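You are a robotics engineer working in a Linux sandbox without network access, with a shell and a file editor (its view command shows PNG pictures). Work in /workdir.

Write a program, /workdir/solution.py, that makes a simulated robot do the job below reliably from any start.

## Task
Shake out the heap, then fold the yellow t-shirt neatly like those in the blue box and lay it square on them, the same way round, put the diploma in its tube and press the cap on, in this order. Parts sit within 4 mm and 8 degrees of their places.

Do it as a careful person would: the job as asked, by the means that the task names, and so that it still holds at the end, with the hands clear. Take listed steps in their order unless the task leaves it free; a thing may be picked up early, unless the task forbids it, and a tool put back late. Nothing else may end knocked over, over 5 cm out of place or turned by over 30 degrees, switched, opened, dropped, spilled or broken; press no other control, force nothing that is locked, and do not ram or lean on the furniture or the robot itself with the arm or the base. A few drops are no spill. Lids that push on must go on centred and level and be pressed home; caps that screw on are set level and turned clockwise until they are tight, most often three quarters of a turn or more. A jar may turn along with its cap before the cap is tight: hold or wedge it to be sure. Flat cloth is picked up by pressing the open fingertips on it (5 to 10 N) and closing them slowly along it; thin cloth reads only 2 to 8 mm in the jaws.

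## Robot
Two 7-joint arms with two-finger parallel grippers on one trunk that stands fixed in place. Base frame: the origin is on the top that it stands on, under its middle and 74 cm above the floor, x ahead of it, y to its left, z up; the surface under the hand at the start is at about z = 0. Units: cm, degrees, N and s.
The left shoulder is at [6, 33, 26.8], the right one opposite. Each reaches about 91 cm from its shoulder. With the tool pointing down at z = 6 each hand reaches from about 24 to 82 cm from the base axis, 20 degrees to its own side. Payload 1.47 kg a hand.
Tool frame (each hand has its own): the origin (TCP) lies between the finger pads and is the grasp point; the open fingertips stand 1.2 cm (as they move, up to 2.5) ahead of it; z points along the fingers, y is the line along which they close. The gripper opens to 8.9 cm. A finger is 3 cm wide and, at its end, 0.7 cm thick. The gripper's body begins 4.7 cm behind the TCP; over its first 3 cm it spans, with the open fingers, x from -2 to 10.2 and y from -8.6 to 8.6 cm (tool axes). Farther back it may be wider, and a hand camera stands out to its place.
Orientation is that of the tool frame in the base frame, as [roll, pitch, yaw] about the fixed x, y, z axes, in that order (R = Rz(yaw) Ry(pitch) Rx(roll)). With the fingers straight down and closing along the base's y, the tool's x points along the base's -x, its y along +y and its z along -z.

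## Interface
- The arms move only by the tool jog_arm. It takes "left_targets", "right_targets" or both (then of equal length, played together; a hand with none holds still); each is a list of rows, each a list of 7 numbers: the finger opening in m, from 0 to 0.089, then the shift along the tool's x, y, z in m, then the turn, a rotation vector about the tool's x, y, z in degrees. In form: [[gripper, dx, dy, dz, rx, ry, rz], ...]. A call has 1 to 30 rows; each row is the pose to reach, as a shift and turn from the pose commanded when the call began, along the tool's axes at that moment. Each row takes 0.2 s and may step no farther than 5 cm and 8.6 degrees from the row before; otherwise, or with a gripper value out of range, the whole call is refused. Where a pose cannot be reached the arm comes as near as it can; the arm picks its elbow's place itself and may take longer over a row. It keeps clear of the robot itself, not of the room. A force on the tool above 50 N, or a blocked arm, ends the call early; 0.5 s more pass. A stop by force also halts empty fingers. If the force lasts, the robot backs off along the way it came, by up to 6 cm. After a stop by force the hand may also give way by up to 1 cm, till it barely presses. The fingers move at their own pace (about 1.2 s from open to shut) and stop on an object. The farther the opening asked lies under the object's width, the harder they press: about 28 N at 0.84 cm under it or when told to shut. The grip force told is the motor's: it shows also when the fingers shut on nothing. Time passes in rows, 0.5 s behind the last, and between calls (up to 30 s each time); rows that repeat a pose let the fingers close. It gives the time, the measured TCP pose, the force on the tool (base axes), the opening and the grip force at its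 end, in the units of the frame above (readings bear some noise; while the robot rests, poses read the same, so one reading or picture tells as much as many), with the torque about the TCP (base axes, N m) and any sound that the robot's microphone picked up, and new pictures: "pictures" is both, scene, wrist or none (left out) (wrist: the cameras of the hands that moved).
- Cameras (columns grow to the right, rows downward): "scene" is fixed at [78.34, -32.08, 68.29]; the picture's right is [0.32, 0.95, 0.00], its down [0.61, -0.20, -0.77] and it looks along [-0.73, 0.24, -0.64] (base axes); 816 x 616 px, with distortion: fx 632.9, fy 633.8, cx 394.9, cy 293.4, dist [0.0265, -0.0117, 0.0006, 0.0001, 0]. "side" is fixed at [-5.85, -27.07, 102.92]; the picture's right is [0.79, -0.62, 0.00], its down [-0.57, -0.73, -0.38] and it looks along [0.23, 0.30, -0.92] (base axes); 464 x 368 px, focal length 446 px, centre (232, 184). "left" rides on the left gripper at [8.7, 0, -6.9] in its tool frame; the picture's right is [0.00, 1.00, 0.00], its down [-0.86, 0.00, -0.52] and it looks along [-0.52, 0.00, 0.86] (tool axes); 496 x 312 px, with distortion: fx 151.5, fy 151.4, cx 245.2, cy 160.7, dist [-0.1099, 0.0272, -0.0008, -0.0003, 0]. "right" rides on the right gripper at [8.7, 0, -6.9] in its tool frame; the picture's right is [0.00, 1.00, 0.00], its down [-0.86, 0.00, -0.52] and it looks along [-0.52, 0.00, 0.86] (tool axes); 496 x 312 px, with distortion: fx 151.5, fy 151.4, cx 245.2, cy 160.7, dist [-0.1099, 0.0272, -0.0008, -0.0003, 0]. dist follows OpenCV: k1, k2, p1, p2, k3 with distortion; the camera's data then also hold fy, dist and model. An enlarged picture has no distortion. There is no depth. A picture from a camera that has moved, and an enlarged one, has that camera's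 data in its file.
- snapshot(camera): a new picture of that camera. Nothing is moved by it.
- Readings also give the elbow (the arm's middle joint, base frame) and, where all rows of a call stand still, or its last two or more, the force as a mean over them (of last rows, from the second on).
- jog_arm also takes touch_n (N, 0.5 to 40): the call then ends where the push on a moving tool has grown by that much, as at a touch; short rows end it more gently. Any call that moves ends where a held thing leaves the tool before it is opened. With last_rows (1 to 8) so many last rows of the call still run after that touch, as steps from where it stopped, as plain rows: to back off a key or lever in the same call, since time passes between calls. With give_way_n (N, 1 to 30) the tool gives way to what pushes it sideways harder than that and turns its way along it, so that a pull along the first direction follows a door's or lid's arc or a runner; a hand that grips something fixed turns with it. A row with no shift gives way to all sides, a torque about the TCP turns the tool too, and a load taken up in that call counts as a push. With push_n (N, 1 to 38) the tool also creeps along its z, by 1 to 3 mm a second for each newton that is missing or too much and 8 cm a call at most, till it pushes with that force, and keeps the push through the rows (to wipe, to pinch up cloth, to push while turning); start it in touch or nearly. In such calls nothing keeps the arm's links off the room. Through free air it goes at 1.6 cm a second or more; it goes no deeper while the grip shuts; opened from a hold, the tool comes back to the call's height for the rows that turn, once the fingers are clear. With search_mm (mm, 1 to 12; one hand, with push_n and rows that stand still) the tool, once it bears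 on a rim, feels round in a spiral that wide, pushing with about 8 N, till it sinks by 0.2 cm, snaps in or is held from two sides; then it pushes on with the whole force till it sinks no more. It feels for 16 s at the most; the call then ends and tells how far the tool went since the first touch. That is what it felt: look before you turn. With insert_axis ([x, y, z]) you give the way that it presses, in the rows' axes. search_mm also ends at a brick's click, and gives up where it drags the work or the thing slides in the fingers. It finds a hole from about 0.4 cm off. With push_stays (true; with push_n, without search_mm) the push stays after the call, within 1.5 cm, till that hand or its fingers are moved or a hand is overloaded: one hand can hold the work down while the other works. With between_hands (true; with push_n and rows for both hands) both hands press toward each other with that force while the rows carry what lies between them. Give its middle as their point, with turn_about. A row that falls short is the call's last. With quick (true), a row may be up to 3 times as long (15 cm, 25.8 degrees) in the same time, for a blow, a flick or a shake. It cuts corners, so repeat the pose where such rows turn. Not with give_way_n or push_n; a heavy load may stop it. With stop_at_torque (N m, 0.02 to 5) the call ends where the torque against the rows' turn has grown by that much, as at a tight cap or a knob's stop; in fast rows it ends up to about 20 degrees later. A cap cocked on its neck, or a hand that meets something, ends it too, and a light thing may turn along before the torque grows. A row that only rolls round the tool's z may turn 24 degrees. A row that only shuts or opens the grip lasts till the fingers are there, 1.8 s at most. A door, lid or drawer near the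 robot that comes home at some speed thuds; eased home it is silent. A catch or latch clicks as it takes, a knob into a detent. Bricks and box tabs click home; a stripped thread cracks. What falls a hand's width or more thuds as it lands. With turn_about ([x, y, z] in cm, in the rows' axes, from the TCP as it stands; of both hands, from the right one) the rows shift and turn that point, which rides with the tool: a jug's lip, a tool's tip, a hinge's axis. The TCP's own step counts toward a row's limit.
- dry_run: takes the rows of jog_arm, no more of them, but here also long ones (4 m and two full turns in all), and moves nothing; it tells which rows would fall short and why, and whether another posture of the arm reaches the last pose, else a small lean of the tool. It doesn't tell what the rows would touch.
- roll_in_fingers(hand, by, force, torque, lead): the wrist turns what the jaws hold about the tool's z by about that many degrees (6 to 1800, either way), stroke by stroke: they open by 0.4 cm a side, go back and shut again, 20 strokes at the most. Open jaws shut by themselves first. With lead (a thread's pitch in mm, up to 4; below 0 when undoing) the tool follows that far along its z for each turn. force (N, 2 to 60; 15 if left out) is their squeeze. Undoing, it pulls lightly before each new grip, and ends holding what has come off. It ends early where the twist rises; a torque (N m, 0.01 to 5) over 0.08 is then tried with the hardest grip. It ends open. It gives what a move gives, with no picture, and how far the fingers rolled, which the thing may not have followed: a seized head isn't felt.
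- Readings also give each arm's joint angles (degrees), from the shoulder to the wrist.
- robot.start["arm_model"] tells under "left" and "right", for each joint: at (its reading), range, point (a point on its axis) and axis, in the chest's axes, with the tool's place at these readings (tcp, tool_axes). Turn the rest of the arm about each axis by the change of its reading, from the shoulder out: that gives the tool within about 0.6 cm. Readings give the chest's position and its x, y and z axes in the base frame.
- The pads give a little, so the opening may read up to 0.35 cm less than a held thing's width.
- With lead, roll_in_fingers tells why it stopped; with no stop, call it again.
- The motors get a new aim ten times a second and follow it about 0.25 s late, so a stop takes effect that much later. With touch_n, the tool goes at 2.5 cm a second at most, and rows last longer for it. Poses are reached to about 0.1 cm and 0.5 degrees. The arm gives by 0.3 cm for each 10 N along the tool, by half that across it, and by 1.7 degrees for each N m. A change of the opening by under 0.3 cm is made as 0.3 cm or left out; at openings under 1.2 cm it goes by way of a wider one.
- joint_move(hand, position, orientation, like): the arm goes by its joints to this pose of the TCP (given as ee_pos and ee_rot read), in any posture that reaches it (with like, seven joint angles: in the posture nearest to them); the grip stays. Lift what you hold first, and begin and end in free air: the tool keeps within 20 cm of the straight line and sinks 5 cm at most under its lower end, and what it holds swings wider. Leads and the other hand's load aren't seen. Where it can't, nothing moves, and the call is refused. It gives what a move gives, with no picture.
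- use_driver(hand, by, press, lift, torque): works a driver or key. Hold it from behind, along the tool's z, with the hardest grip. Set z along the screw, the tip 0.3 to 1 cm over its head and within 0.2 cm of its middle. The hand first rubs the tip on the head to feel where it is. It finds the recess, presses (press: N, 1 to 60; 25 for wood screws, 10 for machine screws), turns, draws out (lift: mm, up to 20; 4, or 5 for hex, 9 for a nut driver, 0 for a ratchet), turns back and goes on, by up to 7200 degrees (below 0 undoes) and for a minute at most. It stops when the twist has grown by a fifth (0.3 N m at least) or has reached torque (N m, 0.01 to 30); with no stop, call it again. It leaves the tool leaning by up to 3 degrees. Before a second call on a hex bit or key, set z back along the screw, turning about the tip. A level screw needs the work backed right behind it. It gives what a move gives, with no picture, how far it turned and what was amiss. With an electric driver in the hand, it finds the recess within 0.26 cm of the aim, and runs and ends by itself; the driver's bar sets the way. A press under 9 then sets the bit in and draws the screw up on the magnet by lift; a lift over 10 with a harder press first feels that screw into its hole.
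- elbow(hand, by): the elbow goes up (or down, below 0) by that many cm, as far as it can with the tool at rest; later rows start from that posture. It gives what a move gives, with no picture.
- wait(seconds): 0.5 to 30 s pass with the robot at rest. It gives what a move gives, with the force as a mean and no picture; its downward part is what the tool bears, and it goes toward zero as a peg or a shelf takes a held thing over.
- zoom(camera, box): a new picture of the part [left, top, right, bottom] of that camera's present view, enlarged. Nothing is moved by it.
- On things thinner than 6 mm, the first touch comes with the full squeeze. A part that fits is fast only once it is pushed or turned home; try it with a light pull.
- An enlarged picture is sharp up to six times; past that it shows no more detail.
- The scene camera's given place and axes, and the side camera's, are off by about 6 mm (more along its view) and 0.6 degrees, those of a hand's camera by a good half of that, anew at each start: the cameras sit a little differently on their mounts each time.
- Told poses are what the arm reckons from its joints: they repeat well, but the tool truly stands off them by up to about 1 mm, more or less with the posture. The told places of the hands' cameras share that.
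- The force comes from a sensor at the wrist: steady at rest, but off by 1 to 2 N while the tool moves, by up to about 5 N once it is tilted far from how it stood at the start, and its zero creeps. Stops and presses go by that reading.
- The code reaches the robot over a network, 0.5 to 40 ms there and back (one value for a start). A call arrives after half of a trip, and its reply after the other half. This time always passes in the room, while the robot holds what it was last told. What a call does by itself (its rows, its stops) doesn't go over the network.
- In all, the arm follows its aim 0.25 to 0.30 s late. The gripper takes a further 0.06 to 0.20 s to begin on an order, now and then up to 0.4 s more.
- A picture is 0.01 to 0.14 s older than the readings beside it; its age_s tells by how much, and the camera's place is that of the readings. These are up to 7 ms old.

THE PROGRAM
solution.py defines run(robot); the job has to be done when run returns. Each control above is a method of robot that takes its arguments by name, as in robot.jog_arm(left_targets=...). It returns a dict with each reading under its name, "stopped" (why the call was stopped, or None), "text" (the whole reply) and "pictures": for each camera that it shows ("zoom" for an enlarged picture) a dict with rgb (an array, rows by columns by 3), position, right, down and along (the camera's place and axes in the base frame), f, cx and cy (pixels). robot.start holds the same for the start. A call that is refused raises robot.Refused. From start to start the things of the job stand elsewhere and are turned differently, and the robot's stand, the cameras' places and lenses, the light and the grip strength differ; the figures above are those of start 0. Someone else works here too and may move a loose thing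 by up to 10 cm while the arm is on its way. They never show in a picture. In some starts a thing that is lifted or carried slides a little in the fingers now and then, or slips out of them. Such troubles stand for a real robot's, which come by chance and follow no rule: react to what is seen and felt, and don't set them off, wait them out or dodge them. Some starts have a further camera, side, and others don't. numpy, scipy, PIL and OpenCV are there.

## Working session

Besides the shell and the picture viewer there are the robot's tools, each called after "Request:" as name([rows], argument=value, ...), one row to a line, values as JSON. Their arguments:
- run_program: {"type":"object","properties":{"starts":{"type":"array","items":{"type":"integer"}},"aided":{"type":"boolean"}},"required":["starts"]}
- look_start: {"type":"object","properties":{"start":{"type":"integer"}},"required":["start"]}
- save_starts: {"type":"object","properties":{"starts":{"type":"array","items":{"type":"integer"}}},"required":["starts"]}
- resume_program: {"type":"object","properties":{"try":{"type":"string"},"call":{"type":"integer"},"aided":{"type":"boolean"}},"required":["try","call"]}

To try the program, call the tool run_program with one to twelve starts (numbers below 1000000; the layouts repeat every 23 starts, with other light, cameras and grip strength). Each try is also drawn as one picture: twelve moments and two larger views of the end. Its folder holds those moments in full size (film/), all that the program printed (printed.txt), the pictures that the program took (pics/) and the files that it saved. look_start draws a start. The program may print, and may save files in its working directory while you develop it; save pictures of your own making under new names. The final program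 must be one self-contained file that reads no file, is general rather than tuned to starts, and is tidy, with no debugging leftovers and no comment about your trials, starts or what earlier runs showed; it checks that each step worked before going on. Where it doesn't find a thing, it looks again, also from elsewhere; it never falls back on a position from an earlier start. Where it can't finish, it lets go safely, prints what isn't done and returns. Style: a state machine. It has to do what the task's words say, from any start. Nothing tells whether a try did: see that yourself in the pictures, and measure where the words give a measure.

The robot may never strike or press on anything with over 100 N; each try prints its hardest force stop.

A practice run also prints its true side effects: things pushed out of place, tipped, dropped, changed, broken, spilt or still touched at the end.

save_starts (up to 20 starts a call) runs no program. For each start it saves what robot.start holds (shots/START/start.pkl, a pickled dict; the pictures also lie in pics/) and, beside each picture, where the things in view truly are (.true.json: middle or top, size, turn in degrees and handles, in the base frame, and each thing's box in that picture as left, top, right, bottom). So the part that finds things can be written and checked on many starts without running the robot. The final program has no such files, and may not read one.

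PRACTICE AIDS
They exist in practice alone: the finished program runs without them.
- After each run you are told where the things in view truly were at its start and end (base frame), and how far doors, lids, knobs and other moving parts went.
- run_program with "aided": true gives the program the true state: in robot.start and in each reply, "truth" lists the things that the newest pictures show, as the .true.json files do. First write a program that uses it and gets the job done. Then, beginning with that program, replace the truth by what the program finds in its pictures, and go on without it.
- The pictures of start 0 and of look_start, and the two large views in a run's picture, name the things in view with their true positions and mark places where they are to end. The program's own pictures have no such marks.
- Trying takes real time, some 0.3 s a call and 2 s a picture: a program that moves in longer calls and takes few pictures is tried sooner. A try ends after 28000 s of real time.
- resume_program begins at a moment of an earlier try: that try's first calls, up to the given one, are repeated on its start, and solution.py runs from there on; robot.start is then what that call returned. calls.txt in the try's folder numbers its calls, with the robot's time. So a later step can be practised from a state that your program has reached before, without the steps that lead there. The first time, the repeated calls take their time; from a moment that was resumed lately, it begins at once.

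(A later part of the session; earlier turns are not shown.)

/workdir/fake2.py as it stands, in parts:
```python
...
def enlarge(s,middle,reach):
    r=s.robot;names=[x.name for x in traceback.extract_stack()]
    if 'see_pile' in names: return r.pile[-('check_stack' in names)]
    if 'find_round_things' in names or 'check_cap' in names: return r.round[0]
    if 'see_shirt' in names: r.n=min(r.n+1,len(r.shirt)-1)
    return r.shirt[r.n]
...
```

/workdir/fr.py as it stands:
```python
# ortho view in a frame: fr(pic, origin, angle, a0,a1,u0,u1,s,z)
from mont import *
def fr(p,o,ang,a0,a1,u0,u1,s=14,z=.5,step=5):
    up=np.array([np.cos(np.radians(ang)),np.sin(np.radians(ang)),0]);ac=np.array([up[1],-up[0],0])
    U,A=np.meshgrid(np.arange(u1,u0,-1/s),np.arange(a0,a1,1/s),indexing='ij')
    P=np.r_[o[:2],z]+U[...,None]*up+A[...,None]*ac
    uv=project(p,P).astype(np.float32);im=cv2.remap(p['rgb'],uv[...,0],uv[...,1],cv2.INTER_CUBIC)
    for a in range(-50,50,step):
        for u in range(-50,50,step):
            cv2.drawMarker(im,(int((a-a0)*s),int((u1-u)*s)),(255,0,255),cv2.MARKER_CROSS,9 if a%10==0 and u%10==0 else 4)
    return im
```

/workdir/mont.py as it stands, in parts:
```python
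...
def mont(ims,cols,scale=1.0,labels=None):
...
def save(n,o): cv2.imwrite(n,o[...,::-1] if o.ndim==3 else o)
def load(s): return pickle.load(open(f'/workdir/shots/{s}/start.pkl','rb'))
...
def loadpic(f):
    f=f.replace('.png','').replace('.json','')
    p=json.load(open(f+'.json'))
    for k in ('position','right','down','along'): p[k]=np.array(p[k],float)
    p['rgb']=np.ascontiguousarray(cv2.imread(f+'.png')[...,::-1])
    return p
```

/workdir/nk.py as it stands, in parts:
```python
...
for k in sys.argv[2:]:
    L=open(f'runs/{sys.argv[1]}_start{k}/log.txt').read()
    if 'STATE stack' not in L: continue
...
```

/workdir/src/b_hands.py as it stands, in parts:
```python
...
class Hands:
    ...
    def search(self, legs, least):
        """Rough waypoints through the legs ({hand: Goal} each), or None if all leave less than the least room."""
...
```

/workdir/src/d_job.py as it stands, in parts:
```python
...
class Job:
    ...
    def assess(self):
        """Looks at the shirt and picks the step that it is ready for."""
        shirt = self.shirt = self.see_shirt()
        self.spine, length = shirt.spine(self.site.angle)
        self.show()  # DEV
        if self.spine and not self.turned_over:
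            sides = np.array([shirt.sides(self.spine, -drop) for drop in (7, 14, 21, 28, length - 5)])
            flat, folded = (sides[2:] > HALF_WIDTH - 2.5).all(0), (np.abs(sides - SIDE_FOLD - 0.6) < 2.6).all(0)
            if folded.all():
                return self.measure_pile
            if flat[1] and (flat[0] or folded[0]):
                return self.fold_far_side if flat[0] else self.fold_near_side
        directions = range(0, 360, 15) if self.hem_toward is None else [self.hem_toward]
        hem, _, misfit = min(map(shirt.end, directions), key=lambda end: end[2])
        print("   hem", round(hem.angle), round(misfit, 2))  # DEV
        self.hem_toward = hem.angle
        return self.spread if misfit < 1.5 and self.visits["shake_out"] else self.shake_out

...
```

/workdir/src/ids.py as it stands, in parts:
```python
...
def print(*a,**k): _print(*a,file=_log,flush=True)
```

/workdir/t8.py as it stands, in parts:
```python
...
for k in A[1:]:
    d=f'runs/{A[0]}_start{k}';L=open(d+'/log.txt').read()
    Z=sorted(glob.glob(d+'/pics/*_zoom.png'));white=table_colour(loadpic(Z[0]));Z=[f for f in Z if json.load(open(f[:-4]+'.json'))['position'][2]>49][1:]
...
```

Request:
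run_program(starts=[3,10,11,14,17,18,20,21,1,4,7,15], aided=true)

```text
start 3: the program ran to its end; ended at 292 s after 152 calls; force stops 0; side effects: none; picture: runs/016_start3/film.png
truly, at the start (base frame, cm): yellow t-shirt middle [17.2, -12.8, 3.2], its own corners (two of the hem, then the upper outer ends) [[25.1, -12.4, 0.2], [17.9, -13.3, 0.1], [12.2, -3.0, 0.1], [22.7, -20.5, 0.1]], the middle of its top edge [8.8, -10.6, 0.5], 20% lying open; rolled diploma middle [41.0, -18.4, 8.0], turned 0.0 degrees; gold tube cap middle [41.0, -26.9, 1.6], turned 0.0 degrees; blue diploma tube middle [41.0, -9.9, 8.5], turned 0.0 degrees; diploma board middle [41.0, -17.9, 2.3], turned 0.0 degrees
truly, at the end (base frame, cm): yellow t-shirt middle [-23.4, -19.2, 6.4], its own corners (two of the hem, then the upper outer ends) [[-23.5, -12.1, 6.1], [-15.3, -12.1, 5.6], [-22.8, -15.6, 6.0], [-21.3, -14.7, 7.1]], the middle of its top edge [-21.2, -9.2, 4.7], 26% lying open; rolled diploma middle [41.2, -9.9, 8.4], turned 2.0 degrees; gold tube cap middle [41.1, -9.9, 16.1], turned 2.0 degrees; blue diploma tube middle [41.1, -9.9, 8.5], turned 1.0 degrees; diploma board middle [41.0, -17.9, 2.3], turned 0.0 degrees; tea towel middle [34.2, 29.2, 2.5], its own corners [[36.4, 26.7, 0.2], [31.9, 42.9, 0.0], [39.7, 35.0, 1.0], [39.0, 15.1, 0.1]], 17% lying open

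start 10: the program ran to its end; ended at 280 s after 148 calls; force stops 0; side effects: none; picture: runs/016_start10/film.png
truly, at the start (base frame, cm): yellow t-shirt middle [17.8, -11.0, 3.2], its own corners (two of the hem, then the upper outer ends) [[9.9, -11.5, 0.2], [17.1, -10.6, 0.1], [22.7, -20.8, 0.1], [12.3, -3.3, 0.1]], the middle of its top edge [26.2, -13.2, 0.5], 20% lying open; rolled diploma middle [41.0, -18.4, 8.0], turned 0.0 degrees; gold tube cap middle [41.0, -26.9, 1.6], turned 0.0 degrees; blue diploma tube middle [41.0, -9.9, 8.5], turned 0.0 degrees; diploma board middle [41.0, -17.9, 2.3], turned 0.0 degrees
truly, at the end (base frame, cm): yellow t-shirt middle [-28.3, -13.8, 6.1], its own corners (two of the hem, then the upper outer ends) [[-32.6, -4.1, 5.1], [-21.9, -6.7, 5.2], [-29.6, -9.1, 6.1], [-25.7, -11.9, 5.9]], the middle of its top edge [-28.8, -2.7, 4.7], 27% lying open; rolled diploma middle [41.1, -9.8, 8.4], turned 3.0 degrees; gold tube cap middle [41.1, -9.8, 16.1], turned 3.0 degrees; blue diploma tube middle [41.1, -9.8, 8.5], turned 3.0 degrees; tea towel middle [34.2, 29.2, 2.5], its own corners [[36.4, 26.7, 0.2], [31.9, 42.9, 0.0], [39.6, 35.0, 0.8], [38.8, 14.9, 0.1]], 17% lying open; diploma board middle [41.0, -17.9, 2.3], turned 0.0 degrees

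start 11: the program ran to its end; ended at 218 s after 115 calls; force stops 0; side effects: none; picture: runs/016_start11/film.png
truly, at the start (base frame, cm): yellow t-shirt middle [17.8, -11.0, 3.2], its own corners (two of the hem, then the upper outer ends) [[9.9, -11.5, 0.2], [17.1, -10.6, 0.1], [22.7, -20.8, 0.1], [12.3, -3.3, 0.1]], the middle of its top edge [26.2, -13.2, 0.5], 20% lying open; rolled diploma middle [41.0, -18.4, 8.0], turned 0.0 degrees; gold tube cap middle [41.0, -26.9, 1.6], turned 0.0 degrees; blue diploma tube middle [41.0, -9.9, 8.5], turned 0.0 degrees; diploma board middle [41.0, -17.9, 2.3], turned 0.0 degrees
truly, at the end (base frame, cm): yellow t-shirt middle [-24.2, -18.6, 6.0], its own corners (two of the hem, then the upper outer ends) [[-29.6, -9.0, 4.7], [-18.8, -13.2, 7.0], [-17.7, -14.4, 6.5], [-22.1, -15.0, 7.0]], the middle of its top edge [-21.2, -7.4, 4.7], 32% lying open; rolled diploma middle [41.0, -18.4, 8.0], turned 0.0 degrees; gold tube cap middle [41.0, -26.9, 1.6], turned 0.0 degrees; tea towel middle [34.2, 29.2, 2.6], its own corners [[36.4, 26.7, 0.2], [31.9, 42.9, 0.0], [39.6, 35.0, 0.8], [38.9, 15.0, 0.1]], 17% lying open; blue diploma tube middle [41.0, -9.9, 8.5], turned 0.0 degrees
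StopIteration()

start 14: the program ran to its end; ended at 551 s after 261 calls; force stops 0; side effects: none; picture: runs/016_start14/film.png
truly, at the start (base frame, cm): yellow t-shirt middle [17.2, -12.8, 3.2], its own corners (two of the hem, then the upper outer ends) [[25.1, -12.4, 0.2], [17.9, -13.3, 0.1], [12.2, -3.0, 0.1], [22.7, -20.5, 0.1]], the middle of its top edge [8.8, -10.6, 0.5], 20% lying open; rolled diploma middle [41.0, -18.4, 8.0], turned 0.0 degrees; gold tube cap middle [41.0, -26.9, 1.6], turned 0.0 degrees; blue diploma tube middle [41.0, -9.9, 8.5], turned 0.0 degrees; diploma board middle [41.0, -17.9, 2.3], turned 0.0 degrees
truly, at the end (base frame, cm): yellow t-shirt middle [28.2, -3.7, 1.3], its own corners (two of the hem, then the upper outer ends) [[27.5, -9.6, 0.2], [31.0, -25.3, 1.1], [14.9, -14.6, 0.8], [30.5, 19.9, 1.3]], the middle of its top edge [22.6, 9.6, 0.2], 48% lying open; rolled diploma middle [40.9, -10.1, 8.4], turned 2.0 degrees; gold tube cap middle [41.0, -9.9, 16.1], turned 1.0 degrees; tea towel middle [34.4, 29.2, 2.4], its own corners [[36.4, 26.7, 0.3], [31.9, 42.9, 0.0], [39.6, 35.0, 0.5], [38.6, 15.5, 0.1]], 17% lying open; blue diploma tube middle [41.0, -9.9, 8.5], turned 1.0 degrees; diploma board middle [41.0, -17.9, 2.3], turned 0.0 degrees
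StopIteration()

start 17: the program ran to its end; ended at 282 s after 149 calls; force stops 0; side effects: none; picture: runs/016_start17/film.png
truly, at the start (base frame, cm): yellow t-shirt middle [17.8, -11.0, 3.2], its own corners (two of the hem, then the upper outer ends) [[9.9, -11.5, 0.2], [17.1, -10.6, 0.1], [22.7, -20.8, 0.1], [12.3, -3.3, 0.1]], the middle of its top edge [26.2, -13.2, 0.5], 20% lying open; rolled diploma middle [41.0, -18.4, 8.0], turned 0.0 degrees; gold tube cap middle [41.0, -26.9, 1.6], turned 0.0 degrees; blue diploma tube middle [41.0, -9.9, 8.5], turned 0.0 degrees; diploma board middle [41.0, -17.9, 2.3], turned 0.0 degrees
truly, at the end (base frame, cm): yellow t-shirt middle [-25.4, -22.1, 6.0], its own corners (two of the hem, then the upper outer ends) [[-31.8, -14.1, 4.7], [-21.1, -15.0, 6.3], [-21.9, -16.9, 7.5], [-30.3, -16.3, 5.4]], the middle of its top edge [-23.3, -10.3, 4.7], 31% lying open; rolled diploma middle [41.2, -10.0, 8.4], turned 1.0 degrees; gold tube cap middle [41.1, -9.9, 16.1], turned 1.0 degrees; blue diploma tube middle [41.1, -9.9, 8.5], turned 1.0 degrees; tea towel middle [34.2, 29.2, 2.5], its own corners [[36.4, 26.7, 0.2], [31.9, 42.9, 0.0], [39.6, 34.9, 0.9], [39.0, 15.1, 0.1]], 17% lying open; diploma board middle [41.0, -17.9, 2.3], turned 0.0 degrees

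start 18: the program ran to its end; ended at 284 s after 148 calls; force stops 0; side effects: none; picture: runs/016_start18/film.png
truly, at the start (base frame, cm): yellow t-shirt middle [17.8, -11.0, 3.2], its own corners (two of the hem, then the upper outer ends) [[9.9, -11.5, 0.2], [17.1, -10.6, 0.1], [22.7, -20.8, 0.1], [12.3, -3.3, 0.1]], the middle of its top edge [26.2, -13.2, 0.5], 20% lying open; rolled diploma middle [41.0, -18.4, 8.0], turned 0.0 degrees; gold tube cap middle [41.0, -26.9, 1.6], turned 0.0 degrees; blue diploma tube middle [41.0, -9.9, 8.5], turned 0.0 degrees; diploma board middle [41.0, -17.9, 2.3], turned 0.0 degrees
truly, at the end (base frame, cm): yellow t-shirt middle [-23.4, -18.5, 6.1], its own corners (two of the hem, then the upper outer ends) [[-25.3, -9.2, 5.0], [-21.2, -11.4, 5.8], [-22.6, -12.3, 6.9], [-21.4, -16.9, 7.8]], the middle of its top edge [-23.6, -7.6, 4.7], 28% lying open; rolled diploma middle [41.2, -9.8, 8.4], turned 1.0 degrees; gold tube cap middle [41.1, -9.9, 16.1], turned 1.0 degrees; blue diploma tube middle [41.1, -9.9, 8.5], turned 1.0 degrees; diploma board middle [41.0, -17.9, 2.3], turned 0.0 degrees; tea towel middle [34.2, 29.2, 2.5], its own corners [[36.4, 26.7, 0.2], [31.9, 42.9, 0.0], [39.6, 34.8, 0.6], [38.8, 14.9, 0.1]], 17% lying open

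start 20: the program ran to its end; ended at 274 s after 152 calls; force stops 0; side effects: none; picture: runs/016_start20/film.png
truly, at the start (base frame, cm): yellow t-shirt middle [17.2, -12.8, 3.2], its own corners (two of the hem, then the upper outer ends) [[25.1, -12.4, 0.2], [17.9, -13.3, 0.1], [12.2, -3.0, 0.1], [22.7, -20.5, 0.1]], the middle of its top edge [8.8, -10.6, 0.5], 20% lying open; rolled diploma middle [41.0, -18.4, 8.0], turned 0.0 degrees; gold tube cap middle [41.0, -26.9, 1.6], turned 0.0 degrees; blue diploma tube middle [41.0, -9.9, 8.5], turned 0.0 degrees; diploma board middle [41.0, -17.9, 2.3], turned 0.0 degrees
truly, at the end (base frame, cm): yellow t-shirt middle [-26.1, -21.0, 6.3], its own corners (two of the hem, then the upper outer ends) [[-27.5, -13.7, 6.2], [-20.5, -12.6, 6.5], [-25.1, -16.2, 6.4], [-23.4, -17.8, 6.0]], the middle of its top edge [-25.8, -10.7, 4.7], 27% lying open; rolled diploma middle [41.0, -9.9, 8.4], turned 2.0 degrees; gold tube cap middle [41.1, -9.8, 16.1], turned 2.0 degrees; blue diploma tube middle [41.1, -9.8, 8.5], turned 2.0 degrees; diploma board middle [41.0, -17.9, 2.3], turned 0.0 degrees; tea towel middle [34.2, 29.2, 2.5], its own corners [[36.4, 26.7, 0.2], [31.9, 42.9, 0.0], [39.7, 35.0, 1.2], [39.0, 15.0, 0.1]], 17% lying open

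start 21: the program ran to its end; ended at 281 s after 153 calls; force stops 0; side effects: none; picture: runs/016_start21/film.png
truly, at the start (base frame, cm): yellow t-shirt middle [17.2, -12.8, 3.2], its own corners (two of the hem, then the upper outer ends) [[25.1, -12.4, 0.2], [17.9, -13.3, 0.1], [12.2, -3.0, 0.1], [22.7, -20.5, 0.1]], the middle of its top edge [8.8, -10.6, 0.5], 20% lying open; rolled diploma middle [41.0, -18.4, 8.0], turned 0.0 degrees; gold tube cap middle [41.0, -26.9, 1.6], turned 0.0 degrees; blue diploma tube middle [41.0, -9.9, 8.5], turned 0.0 degrees; diploma board middle [41.0, -17.9, 2.3], turned 0.0 degrees
truly, at the end (base frame, cm): yellow t-shirt middle [-24.3, -19.5, 6.2], its own corners (two of the hem, then the upper outer ends) [[-30.8, -12.5, 5.5], [-21.6, -11.2, 6.3], [-24.1, -12.4, 6.5], [-23.9, -15.2, 6.7]], the middle of its top edge [-27.9, -9.2, 4.7], 28% lying open; rolled diploma middle [41.1, -9.9, 8.4], turned 2.0 degrees; gold tube cap middle [41.1, -9.9, 16.1], turned 3.0 degrees; blue diploma tube middle [41.1, -9.9, 8.5], turned 2.0 degrees; diploma board middle [41.0, -17.9, 2.3], turned 0.0 degrees; tea towel middle [34.2, 29.2, 2.5], its own corners [[36.4, 26.7, 0.2], [31.9, 42.9, 0.0], [39.7, 34.8, 0.9], [39.0, 15.0, 0.1]], 17% lying open

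start 1: the program ran to its end; ended at 295 s after 154 calls; force stops 0; side effects: none; picture: runs/016_start1/film.png
truly, at the start (base frame, cm): yellow t-shirt middle [17.2, -12.8, 3.2], its own corners (two of the hem, then the upper outer ends) [[25.1, -12.4, 0.2], [17.9, -13.3, 0.1], [12.2, -3.0, 0.1], [22.7, -20.5, 0.1]], the middle of its top edge [8.8, -10.6, 0.5], 20% lying open; rolled diploma middle [41.0, -18.4, 8.0], turned 0.0 degrees; gold tube cap middle [41.0, -26.9, 1.6], turned 0.0 degrees; blue diploma tube middle [41.0, -9.9, 8.5], turned 0.0 degrees; diploma board middle [41.0, -17.9, 2.3], turned 0.0 degrees
truly, at the end (base frame, cm): yellow t-shirt middle [-23.7, -12.3, 6.1], its own corners (two of the hem, then the upper outer ends) [[-36.2, -8.2, 4.5], [-20.7, -3.9, 4.9], [-23.4, -7.5, 6.6], [-25.5, -7.6, 6.5]], the middle of its top edge [-25.9, -1.1, 4.6], 31% lying open; rolled diploma middle [41.1, -9.6, 8.4], turned -16.0 degrees; gold tube cap middle [41.1, -9.9, 16.1], turned 8.0 degrees; blue diploma tube middle [41.1, -9.9, 8.5], turned 3.0 degrees; tea towel middle [34.2, 29.2, 2.5], its own corners [[36.4, 26.7, 0.2], [31.9, 42.9, 0.0], [39.7, 34.8, 0.6], [38.8, 14.9, 0.1]], 17% lying open; diploma board middle [41.0, -17.9, 2.3], turned 0.0 degrees

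start 4: the program ran to its end; ended at 283 s after 151 calls; force stops 0; side effects: none; picture: runs/016_start4/film.png
truly, at the start (base frame, cm): yellow t-shirt middle [17.8, -11.0, 3.2], its own corners (two of the hem, then the upper outer ends) [[9.9, -11.5, 0.2], [17.1, -10.6, 0.1], [22.7, -20.8, 0.1], [12.3, -3.3, 0.1]], the middle of its top edge [26.2, -13.2, 0.5], 20% lying open; rolled diploma middle [41.0, -18.4, 8.0], turned 0.0 degrees; gold tube cap middle [41.0, -26.9, 1.6], turned 0.0 degrees; blue diploma tube middle [41.0, -9.9, 8.5], turned 0.0 degrees; diploma board middle [41.0, -17.9, 2.3], turned 0.0 degrees
truly, at the end (base frame, cm): yellow t-shirt middle [-23.1, -15.6, 6.3], its own corners (two of the hem, then the upper outer ends) [[-30.3, -8.0, 5.5], [-22.7, -6.2, 5.2], [-25.1, -13.0, 5.7], [-24.3, -11.7, 7.4]], the middle of its top edge [-26.8, -5.9, 4.7], 27% lying open; rolled diploma middle [41.1, -9.8, 8.4], turned 2.0 degrees; gold tube cap middle [41.1, -9.8, 16.1], turned 2.0 degrees; blue diploma tube middle [41.1, -9.8, 8.5], turned 2.0 degrees; tea towel middle [34.2, 29.2, 2.5], its own corners [[36.4, 26.7, 0.2], [31.9, 42.9, 0.0], [39.6, 34.9, 0.8], [39.2, 15.3, 0.1]], 17% lying open; diploma board middle [41.0, -17.9, 2.3], turned 0.0 degrees

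start 7: the program ran to its end; ended at 306 s after 151 calls; force stops 0; side effects: none; picture: runs/016_start7/film.png
truly, at the start (base frame, cm): yellow t-shirt middle [17.8, -11.0, 3.2], its own corners (two of the hem, then the upper outer ends) [[9.9, -11.5, 0.2], [17.1, -10.6, 0.1], [22.7, -20.8, 0.1], [12.3, -3.3, 0.1]], the middle of its top edge [26.2, -13.2, 0.5], 20% lying open; rolled diploma middle [41.0, -18.4, 8.0], turned 0.0 degrees; gold tube cap middle [41.0, -26.9, 1.6], turned 0.0 degrees; blue diploma tube middle [41.0, -9.9, 8.5], turned 0.0 degrees; diploma board middle [41.0, -17.9, 2.3], turned 0.0 degrees
truly, at the end (base frame, cm): yellow t-shirt middle [-24.1, -15.5, 6.2], its own corners (two of the hem, then the upper outer ends) [[-30.0, -5.3, 5.1], [-18.5, -7.4, 5.5], [-26.4, -12.4, 6.7], [-22.0, -11.4, 6.7]], the middle of its top edge [-24.3, -4.3, 4.7], 28% lying open; rolled diploma middle [41.1, -9.9, 8.4], turned 3.0 degrees; gold tube cap middle [41.1, -9.9, 16.1], turned 3.0 degrees; blue diploma tube middle [41.1, -9.9, 8.5], turned 3.0 degrees; diploma board middle [41.0, -17.9, 2.3], turned 0.0 degrees; tea towel middle [34.3, 29.1, 2.5], its own corners [[36.4, 26.7, 0.2], [31.9, 42.9, 0.0], [39.8, 34.4, 0.1], [38.8, 14.9, 0.1]], 17% lying open

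start 15: the program ran to its end; ended at 562 s after 243 calls; force stops 0; side effects: none; picture: runs/016_start15/film.png
truly, at the start (base frame, cm): yellow t-shirt middle [17.8, -11.0, 3.2], its own corners (two of the hem, then the upper outer ends) [[9.9, -11.5, 0.2], [17.1, -10.6, 0.1], [22.7, -20.8, 0.1], [12.3, -3.3, 0.1]], the middle of its top edge [26.2, -13.2, 0.5], 20% lying open; rolled diploma middle [41.0, -18.4, 8.0], turned 0.0 degrees; gold tube cap middle [41.0, -26.9, 1.6], turned 0.0 degrees; blue diploma tube middle [41.0, -9.9, 8.5], turned 0.0 degrees; diploma board middle [41.0, -17.9, 2.3], turned 0.0 degrees
truly, at the end (base frame, cm): yellow t-shirt middle [20.9, -7.5, 0.8], its own corners (two of the hem, then the upper outer ends) [[13.1, -15.8, 0.1], [39.2, -21.5, 0.7], [34.8, 6.0, 1.1], [5.6, 2.2, 1.7]], the middle of its top edge [12.9, 7.8, 0.2], 66% lying open; rolled diploma middle [41.4, -9.8, 8.4], turned 0.0 degrees; gold tube cap middle [41.4, -9.9, 16.1], turned 0.0 degrees; blue diploma tube middle [41.4, -9.9, 8.5], turned 1.0 degrees; tea towel middle [34.2, 29.2, 2.6], its own corners [[36.4, 26.7, 0.2], [31.9, 42.9, 0.0], [39.7, 35.0, 1.0], [39.0, 15.2, 0.1]], 17% lying open; diploma board middle [41.4, -17.9, 2.3], turned 1.0 degrees
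StopIteration()
```

```bash
cd /workdir; cat > sm.py <<'E'
# sm.py run [starts]: short story of each try
import sys,glob,re
for d in ([f'runs/{sys.argv[1]}_start{k}' for k in sys.argv[2:]] or sorted(glob.glob(f'runs/{sys.argv[1]}_*'),key=lambda d:int(d.split('start')[1]))):
    out=[]
    for l in open(d+'/log.txt').read().split('\n'):
        w=l.split()
        if not w: continue
        if w[0]=='VAR': out.append(re.sub(r"[' ]",'',l.split(' ',2)[2]))
        elif w[0]=='STATE' and w[1] not in('assess','survey','measure_pile','check_stack'): out.append(w[1].replace('fold_','').replace('_side','').replace('insert_','').replace('_out','').upper())
        elif w[0] in('front','spin','hem','RESULT','EXC','snapped','Not','while','NOTE'): out.append(re.sub(r', ',',',l.strip())[:170])
    print(d.split('start')[1]+':',' | '.join(out))
E
python sm.py 016
```

```text
1: {bite:7,drag:2.5,lean:8,roll:0,less:0,off:130} | hem 52 2.51 | SHAKE | front 1 1 9.0 | hem 3 0.31 | SPREAD | spin -90 -1 1 1.0 | FAR | NEAR | STACK | RESULT [0.1,0.7,-4.4,20.2,21.7,3.8,2.0,1.7,1.5,-2.8] | DIPLOMA | PUT_CAP_ON | snapped True False | CHECK_CAP | snapped False | Not done: the t-shirt is not folded neatly on the pile
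3: {bite:7,drag:1,lean:8,roll:40,less:0,off:130} | hem 29 2.47 | SHAKE | front 1 -1 11.0 | hem 4 0.6 | SPREAD | spin -90 -1 -1 0.71 | FAR | NEAR | STACK | RESULT [0.0,-0.6,-1.2,18.0,21.3,1.4,0.8,0.4,-0.1,-2.8] | DIPLOMA | PUT_CAP_ON | snapped True False | CHECK_CAP | snapped False
4: {bite:7,drag:2.5,lean:25,roll:40,less:12,off:160} | hem -126 2.56 | SHAKE | front -1 1 11.75 | hem -174 0.83 | SPREAD | spin 90 1 1 0.79 | FAR | NEAR | STACK | RESULT [-0.3,-0.1,-2.4,17.8,21.5,1.2,1.0,-0.3,-0.3,-3.0] | DIPLOMA | PUT_CAP_ON | snapped True False | CHECK_CAP | snapped False
7: {bite:8.5,drag:2.5,lean:8,roll:20,less:0,off:160} | hem -127 2.51 | SHAKE | front -1 1 12.25 | hem -177 0.46 | SPREAD | spin 90 1 1 0.75 | FAR | NEAR | STACK | RESULT [0.2,0.5,-1.4,18.6,21.9,1.9,1.2,-0.1,0.7,-3.1] | DIPLOMA | PUT_CAP_ON | snapped True False | CHECK_CAP | snapped False
10: {bite:7,drag:1,lean:25,roll:20,less:12,off:130} | hem -124 2.57 | SHAKE | front -1 -1 8.25 | hem -173 0.69 | SPREAD | spin 90 1 -1 0.98 | FAR | NEAR | STACK | RESULT [-0.1,-0.1,-0.6,18.3,22.0,1.8,0.9,-0.7,-0.4,-3.2] | DIPLOMA | PUT_CAP_ON | snapped True False | CHECK_CAP | snapped False
11: {bite:8.5,drag:1,lean:8,roll:0,less:12,off:130} | hem -124 2.53 | SHAKE | front -1 -1 8.75 | hem -175 0.33 | SPREAD | spin 90 1 -1 1.0 | FAR | NEAR | STACK | EXC stack: a hand fell short of its goal | EXC assess: the shirt is not in sight | EXC StopIteration() [('let_go',1353),('open_up',548),('follow',503),('play',510)]
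14: {bite:8.5,drag:1,lean:25,roll:40,less:0,off:160} | hem 52 2.57 | SHAKE | front -1 -1 0 | hem -178 0.56 | SPREAD | spin 90 1 -1 0.0 | hem -90 0.34 | SPREAD | spin 90 -1 -1 1.0 | EXC spread: no clear way for the arms | hem -95 0.95 | SPREAD | spin 90 -1 -1 1.0 | EXC spread: no clear way for the arms | hem -102 1.85 | SHAKE | front -1 -1 0 | hem -183 2.33 | SHAKE | front -1 -1 0 | hem -181 2.29 | SHAKE | front -1 -1 0 | hem -188 2.37 | SHAKE | front -1 -1 0 | hem -187 2.33 | SHAKE | front -1 -1 0 | hem -184 2.35 | SHAKE | front -1 -1 0 | hem -190 2.25 | DIPLOMA | PUT_CAP_ON | snapped True False | CHECK_CAP | PUT_CAP_ON | EXC put_cap_on: the tube cannot be made out | EXC StopIteration() [('let_go',1353),('open_up',548),('follow',503),('play',510)]
15: {bite:8.5,drag:2.5,lean:25,roll:0,less:12,off:160} | hem -123 2.51 | SHAKE | front -1 1 13.0 | hem -183 1.08 | SPREAD | spin 90 1 1 0.78 | hem -89 0.68 | SPREAD | spin -90 -1 1 0.94 | hem -88 0.73 | SPREAD | spin -90 -1 1 0.92 | hem -89 0.54 | SPREAD | spin -90 -1 1 0.93 | hem -89 0.94 | SPREAD | spin -90 -1 1 0.97 | hem -91 0.7 | SPREAD | spin -90 -1 1 0.95 | hem -90 1.0 | SPREAD | spin -90 -1 1 0.87 | hem -90 1.01 | DIPLOMA | PUT_CAP_ON | snapped True False | CHECK_CAP | PUT_CAP_ON | EXC put_cap_on: the tube is not in sight | EXC StopIteration() [('let_go',1353),('open_up',548),('follow',503),('play',510)]
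17: {bite:7,drag:1,lean:8,roll:20,less:12,off:160} | hem -125 2.52 | SHAKE | front -1 -1 9.25 | hem -176 0.67 | SPREAD | spin 90 1 -1 1.0 | FAR | NEAR | STACK | RESULT [0.6,-0.0,-2.8,19.9,23.2,2.8,1.7,1.7,-0.1,-2.3] | DIPLOMA | PUT_CAP_ON | snapped True False | CHECK_CAP | snapped False
18: {bite:7,drag:1,lean:25,roll:0,less:0,off:160} | hem -124 2.56 | SHAKE | front -1 -1 8.75 | hem -177 0.49 | SPREAD | spin 90 1 -1 1.0 | FAR | NEAR | STACK | RESULT [0.4,-0.5,-2.8,18.7,22.1,2.1,1.1,-1.5,-1.2,-2.9] | DIPLOMA | PUT_CAP_ON | snapped True False | CHECK_CAP | snapped False
20: {bite:8.5,drag:2.5,lean:8,roll:40,less:12,off:130} | hem 52 2.54 | SHAKE | front 1 -1 11.0 | hem 6 0.3 | SPREAD | spin -90 -1 -1 0.73 | FAR | NEAR | STACK | RESULT [0.5,-0.5,-0.8,18.6,21.2,2.2,0.8,-0.8,-0.8,-2.3] | DIPLOMA | PUT_CAP_ON | snapped True False | CHECK_CAP | snapped False
21: {bite:8.5,drag:2.5,lean:25,roll:20,less:12,off:130} | hem 29 2.41 | SHAKE | front 1 -1 11.5 | hem 9 0.7 | SPREAD | spin -90 -1 -1 0.76 | FAR | NEAR | STACK | RESULT [0.9,-0.1,1.4,20.2,21.8,3.3,0.7,-0.9,-0.9,-3.2] | DIPLOMA | PUT_CAP_ON | snapped True False | CHECK_CAP | snapped False
```

```bash
cd /workdir && cat > res.py <<'E'
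# res.py run starts... : per start the last debug charts and the last view of the pile in the pile's frame
import sys,glob,os,re,json
from mont import *
from fr import fr
def pilepic(d,first=False,s=10):
    L=open(d+'/log.txt').read();m=re.search(r'   pile (.*)',L)
    if not m: return np.zeros((9,9,3),np.uint8)
    m=m[1].split();o=np.array([float(m[0]),float(m[1]),0]);a=float(m[2])
    z=[f for f in sorted(glob.glob(d+'/pics/*_zoom.png')) if json.load(open(f[:-4]+'.json'))['position'][0]<-8]
    return fr(loadpic(z[0 if first else -1]),o,a,-16,16,-16,16,s,6)
if __name__=='__main__':
  run=sys.argv[1];ims=[];lab=[];N=int(os.environ.get('N',3));W=int(os.environ.get('W',220))
  for k in sys.argv[2:]:
    d=f'runs/{run}_start{k}';fs=sorted(glob.glob(d+'/dbg*'))
    fs=fs[len(fs)-N:] if N<=len(fs) else fs
    for f in fs: ims.append(cv2.imread(f)[...,::-1]);lab.append(k+' '+f[-6:-4])
    if N<9:
      for _ in range(N-len(fs)): ims.append(np.zeros((9,9,3),np.uint8));lab.append('')
    ims.append(pilepic(d,s=14));lab.append(k)
  save('v/a.png',mont([cv2.resize(i,(W,W),interpolation=cv2.INTER_AREA) for i in ims],1800//W,1,lab))
E
N=0 W=440 python res.py 016 3 10 11 17 18 20 21 1 4 7
```

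```text
(no output)
```

View /workdir/v/a.png

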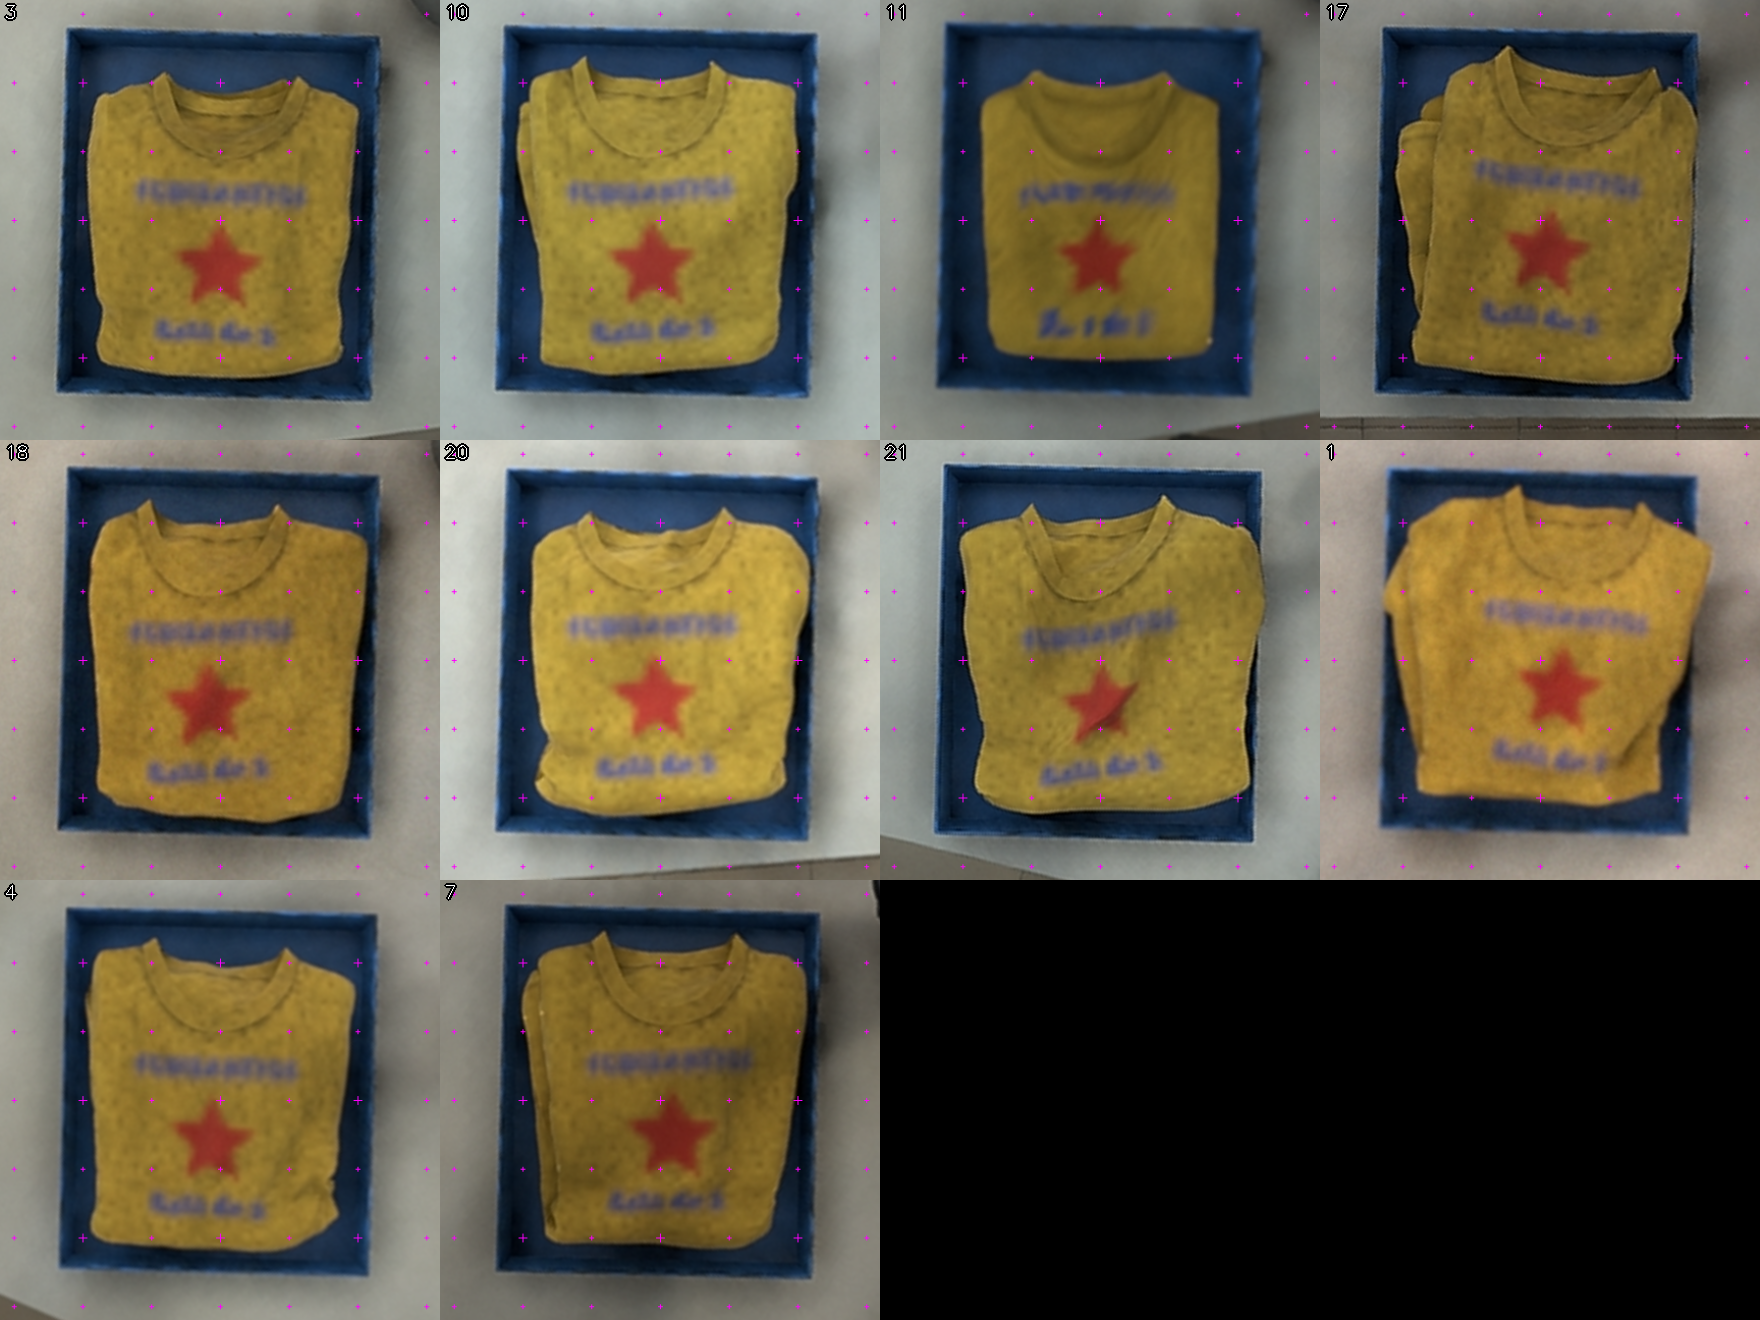

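```bash
cd /workdir && N=12 W=300 python res.py 016 14 15; grep -A14 'STATE stack' runs/016_start11/log.txt | cut -c1-260; grep -B3 -A6 'EXC stack' runs/016_start11/log.txt | cut -c1-260
```

```text
STATE stack
[151.1|1368] look r:[-19.9,-16.3,30.5] [150,19,-11] F[0.3,-0.1,-0.5] w8.90 <0 2.6>  
[155.2|1372] look r:[23.9,-10.0,40.1] [90,0,-15] F[0.3,-0.1,-0.3] w8.90   
   truth 0.54 2.7 [[21.0,-24.9,0.5],[27.7,-23.4,0.2],[23.6,9.2,0.3],[26.8,6.9,1.4]] [24.5,17.1,0.2] [[32.6,-22.9,0.5],[33.7,14.9,0.1],[16.3,16.4,0.8],[14.5,-24.9,1.0]]
[158.9|1379] pinch r:[23.9,-10.0,40.1] [90,0,-15] F[0.2,0.0,-0.4] w8.90 <0 2.2>  
[163.5|1395] pinch l:[31.3,-4.4,1.6] [7,8,4] F[0.0,-0.1,0.0] w8.48 r:[19.0,-4.2,1.7] [187,-8,-6] F[0.0,0.5,-0.2] w8.48   
[168.6|1479] pinch l:[31.3,-4.6,0.6] [7,7,4] F[-0.3,0.0,6.9] w0.67 MISS1.0 r:[19.2,-3.9,0.8] [188,-8,-6] F[0.3,-0.3,7.5] w0.77 MISS1.0   
   truth 0.46 3.3 [[19.8,-21.6,0.5],[27.7,-21.7,0.2],[24.3,6.8,0.5],[27.5,4.1,1.3]] [25.9,14.2,0.2] [[30.9,-22.5,0.2],[35.2,11.4,0.2],[17.6,13.9,0.9],[13.5,-21.0,1.3]]
[171.2|1533] stack l:[31.3,-2.4,22.0] [-1,31,-2] F[-1.9,-0.3,-0.5] w0.64 r:[18.9,-2.4,22.9] [179,-15,0] F[1.4,0.9,-0.6] w0.70   
   truth 0.12 25.4 [[18.6,-3.4,5.1],[25.9,-3.8,5.4],[27.0,-3.8,8.1],[25.6,-2.2,10.9]] [24.0,-0.4,3.3] [[32.3,-5.6,6.9],[34.6,-0.1,9.7],[18.4,3.2,5.5],[13.3,-5.4,6.6]]
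[176.5|1623] stack l:[-16.2,-7.8,25.8] [-9,51,-17] F[-1.5,-0.4,-0.1] w0.64 r:[-28.6,-5.6,25.6] [171,-15,3] F[1.6,0.9,-0.9] w0.67   
   truth 0.12 28.5 [[-28.5,-5.4,7.8],[-19.4,-7.8,8.7],[-18.8,-8.0,11.4],[-21.0,-6.1,14.1]] [-21.8,-4.0,6.4] [[-14.1,-10.7,10.7],[-12.4,-4.1,10.4],[-27.7,0.8,8.4],[-33.6,-7.4,9.0]]
[182.2|1731] lay l:[-19.1,-26.4,7.2] [-3,50,12] F[-1.7,0.2,0.2] w0.61 r:[-31.5,-24.3,6.6] [171,-21,-37] F[2.1,-0.2,1.0] w0.67   
   truth 0.28 10.0 [[-29.6,-9.0,4.8],[-18.9,-13.3,7.1],[-17.8,-14.6,6.6],[-22.1,-15.1,7.1]] [-21.3,-7.4,4.7] [[-17.7,-28.2,4.7],[-12.3,-12.4,7.3],[-32.5,-8.2,5.4],[-35.2,-24.8,7.0]]
[184.4|1764] lay l:[-19.1,-26.4,7.1] [-3,50,12] F[0.1,-0.2,0.2] w3.01 r:[-31.5,-24.3,6.6] [171,-21,-37] F[0.5,-0.2,0.1] w3.01   
[185.7|1783] lay r:[-31.5,-24.3,6.6] [171,-21,-37] F[0.6,-0.1,0.0] w3.01   
[186.8|1796] lay l:[-17.6,-28.1,7.8] [-8,47,18] F[-0.1,0.0,0.2] w3.01 MISS4.1 r:[-32.0,-27.3,7.9] [171,-21,-37] F[0.4,0.1,0.4] w3.01 MISS3.7   
[187.6|1804] lay l:[-17.6,-28.1,7.8] [-8,47,18] F[-0.2,0.1,0.2] w3.01 MISS4.0 r:[-32.0,-27.5,9.1] [171,-21,-37] F[0.5,-0.1,0.0] w3.01 MISS2.5   
EXC stack: a hand fell short of its goal
[190.7|1832] open_up l:[-17.6,-28.1,7.8] [-8,47,18] F[-0.2,-0.1,0.2] w5.50 r:[-32.0,-27.5,9.1] [171,-21,-37] F[0.3,0.0,-0.1] w5.47   
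[191.8|1841] open_up l:[-17.6,-28.1,12.8] [-8,47,18] F[0.0,0.1,0.0] w5.50 r:[-31.9,-27.5,14.2] [171,-21,-37] F[0.3,-0.2,0.3] w5.47   
[199.9|1854] look l:[29.9,7.0,28.3] [-21,30,2] F[-0.1,-0.3,0.2] w5.50 r:[15.7,-11.8,37.3] [94,0,-9] F[-0.1,0.5,-0.3] w8.90 <0 2.8>  
[202.3|1856] look l:[44.0,21.8,28.9] [-30,16,4] F[-0.1,-0.2,0.2] w5.50 r:[24.0,-10.0,40.2] [90,0,-15] F[0.3,0.3,0.1] w8.90   
   truth 0.32 8.4 [[-29.6,-9.0,4.7],[-18.8,-13.2,7.0],[-17.7,-14.4,6.5],[-22.1,-15.0,7.0]] [-21.2,-7.4,4.7] [[-17.2,-30.0,5.0],[-12.1,-12.4,7.1],[-29.4,-5.7,7.6],[-35.1,-25.5,6.6]]
[205.3|1866] limber_up l:[44.0,21.9,28.0] [-30,0,0] F[-0.1,-0.2,0.1] w5.50   
```

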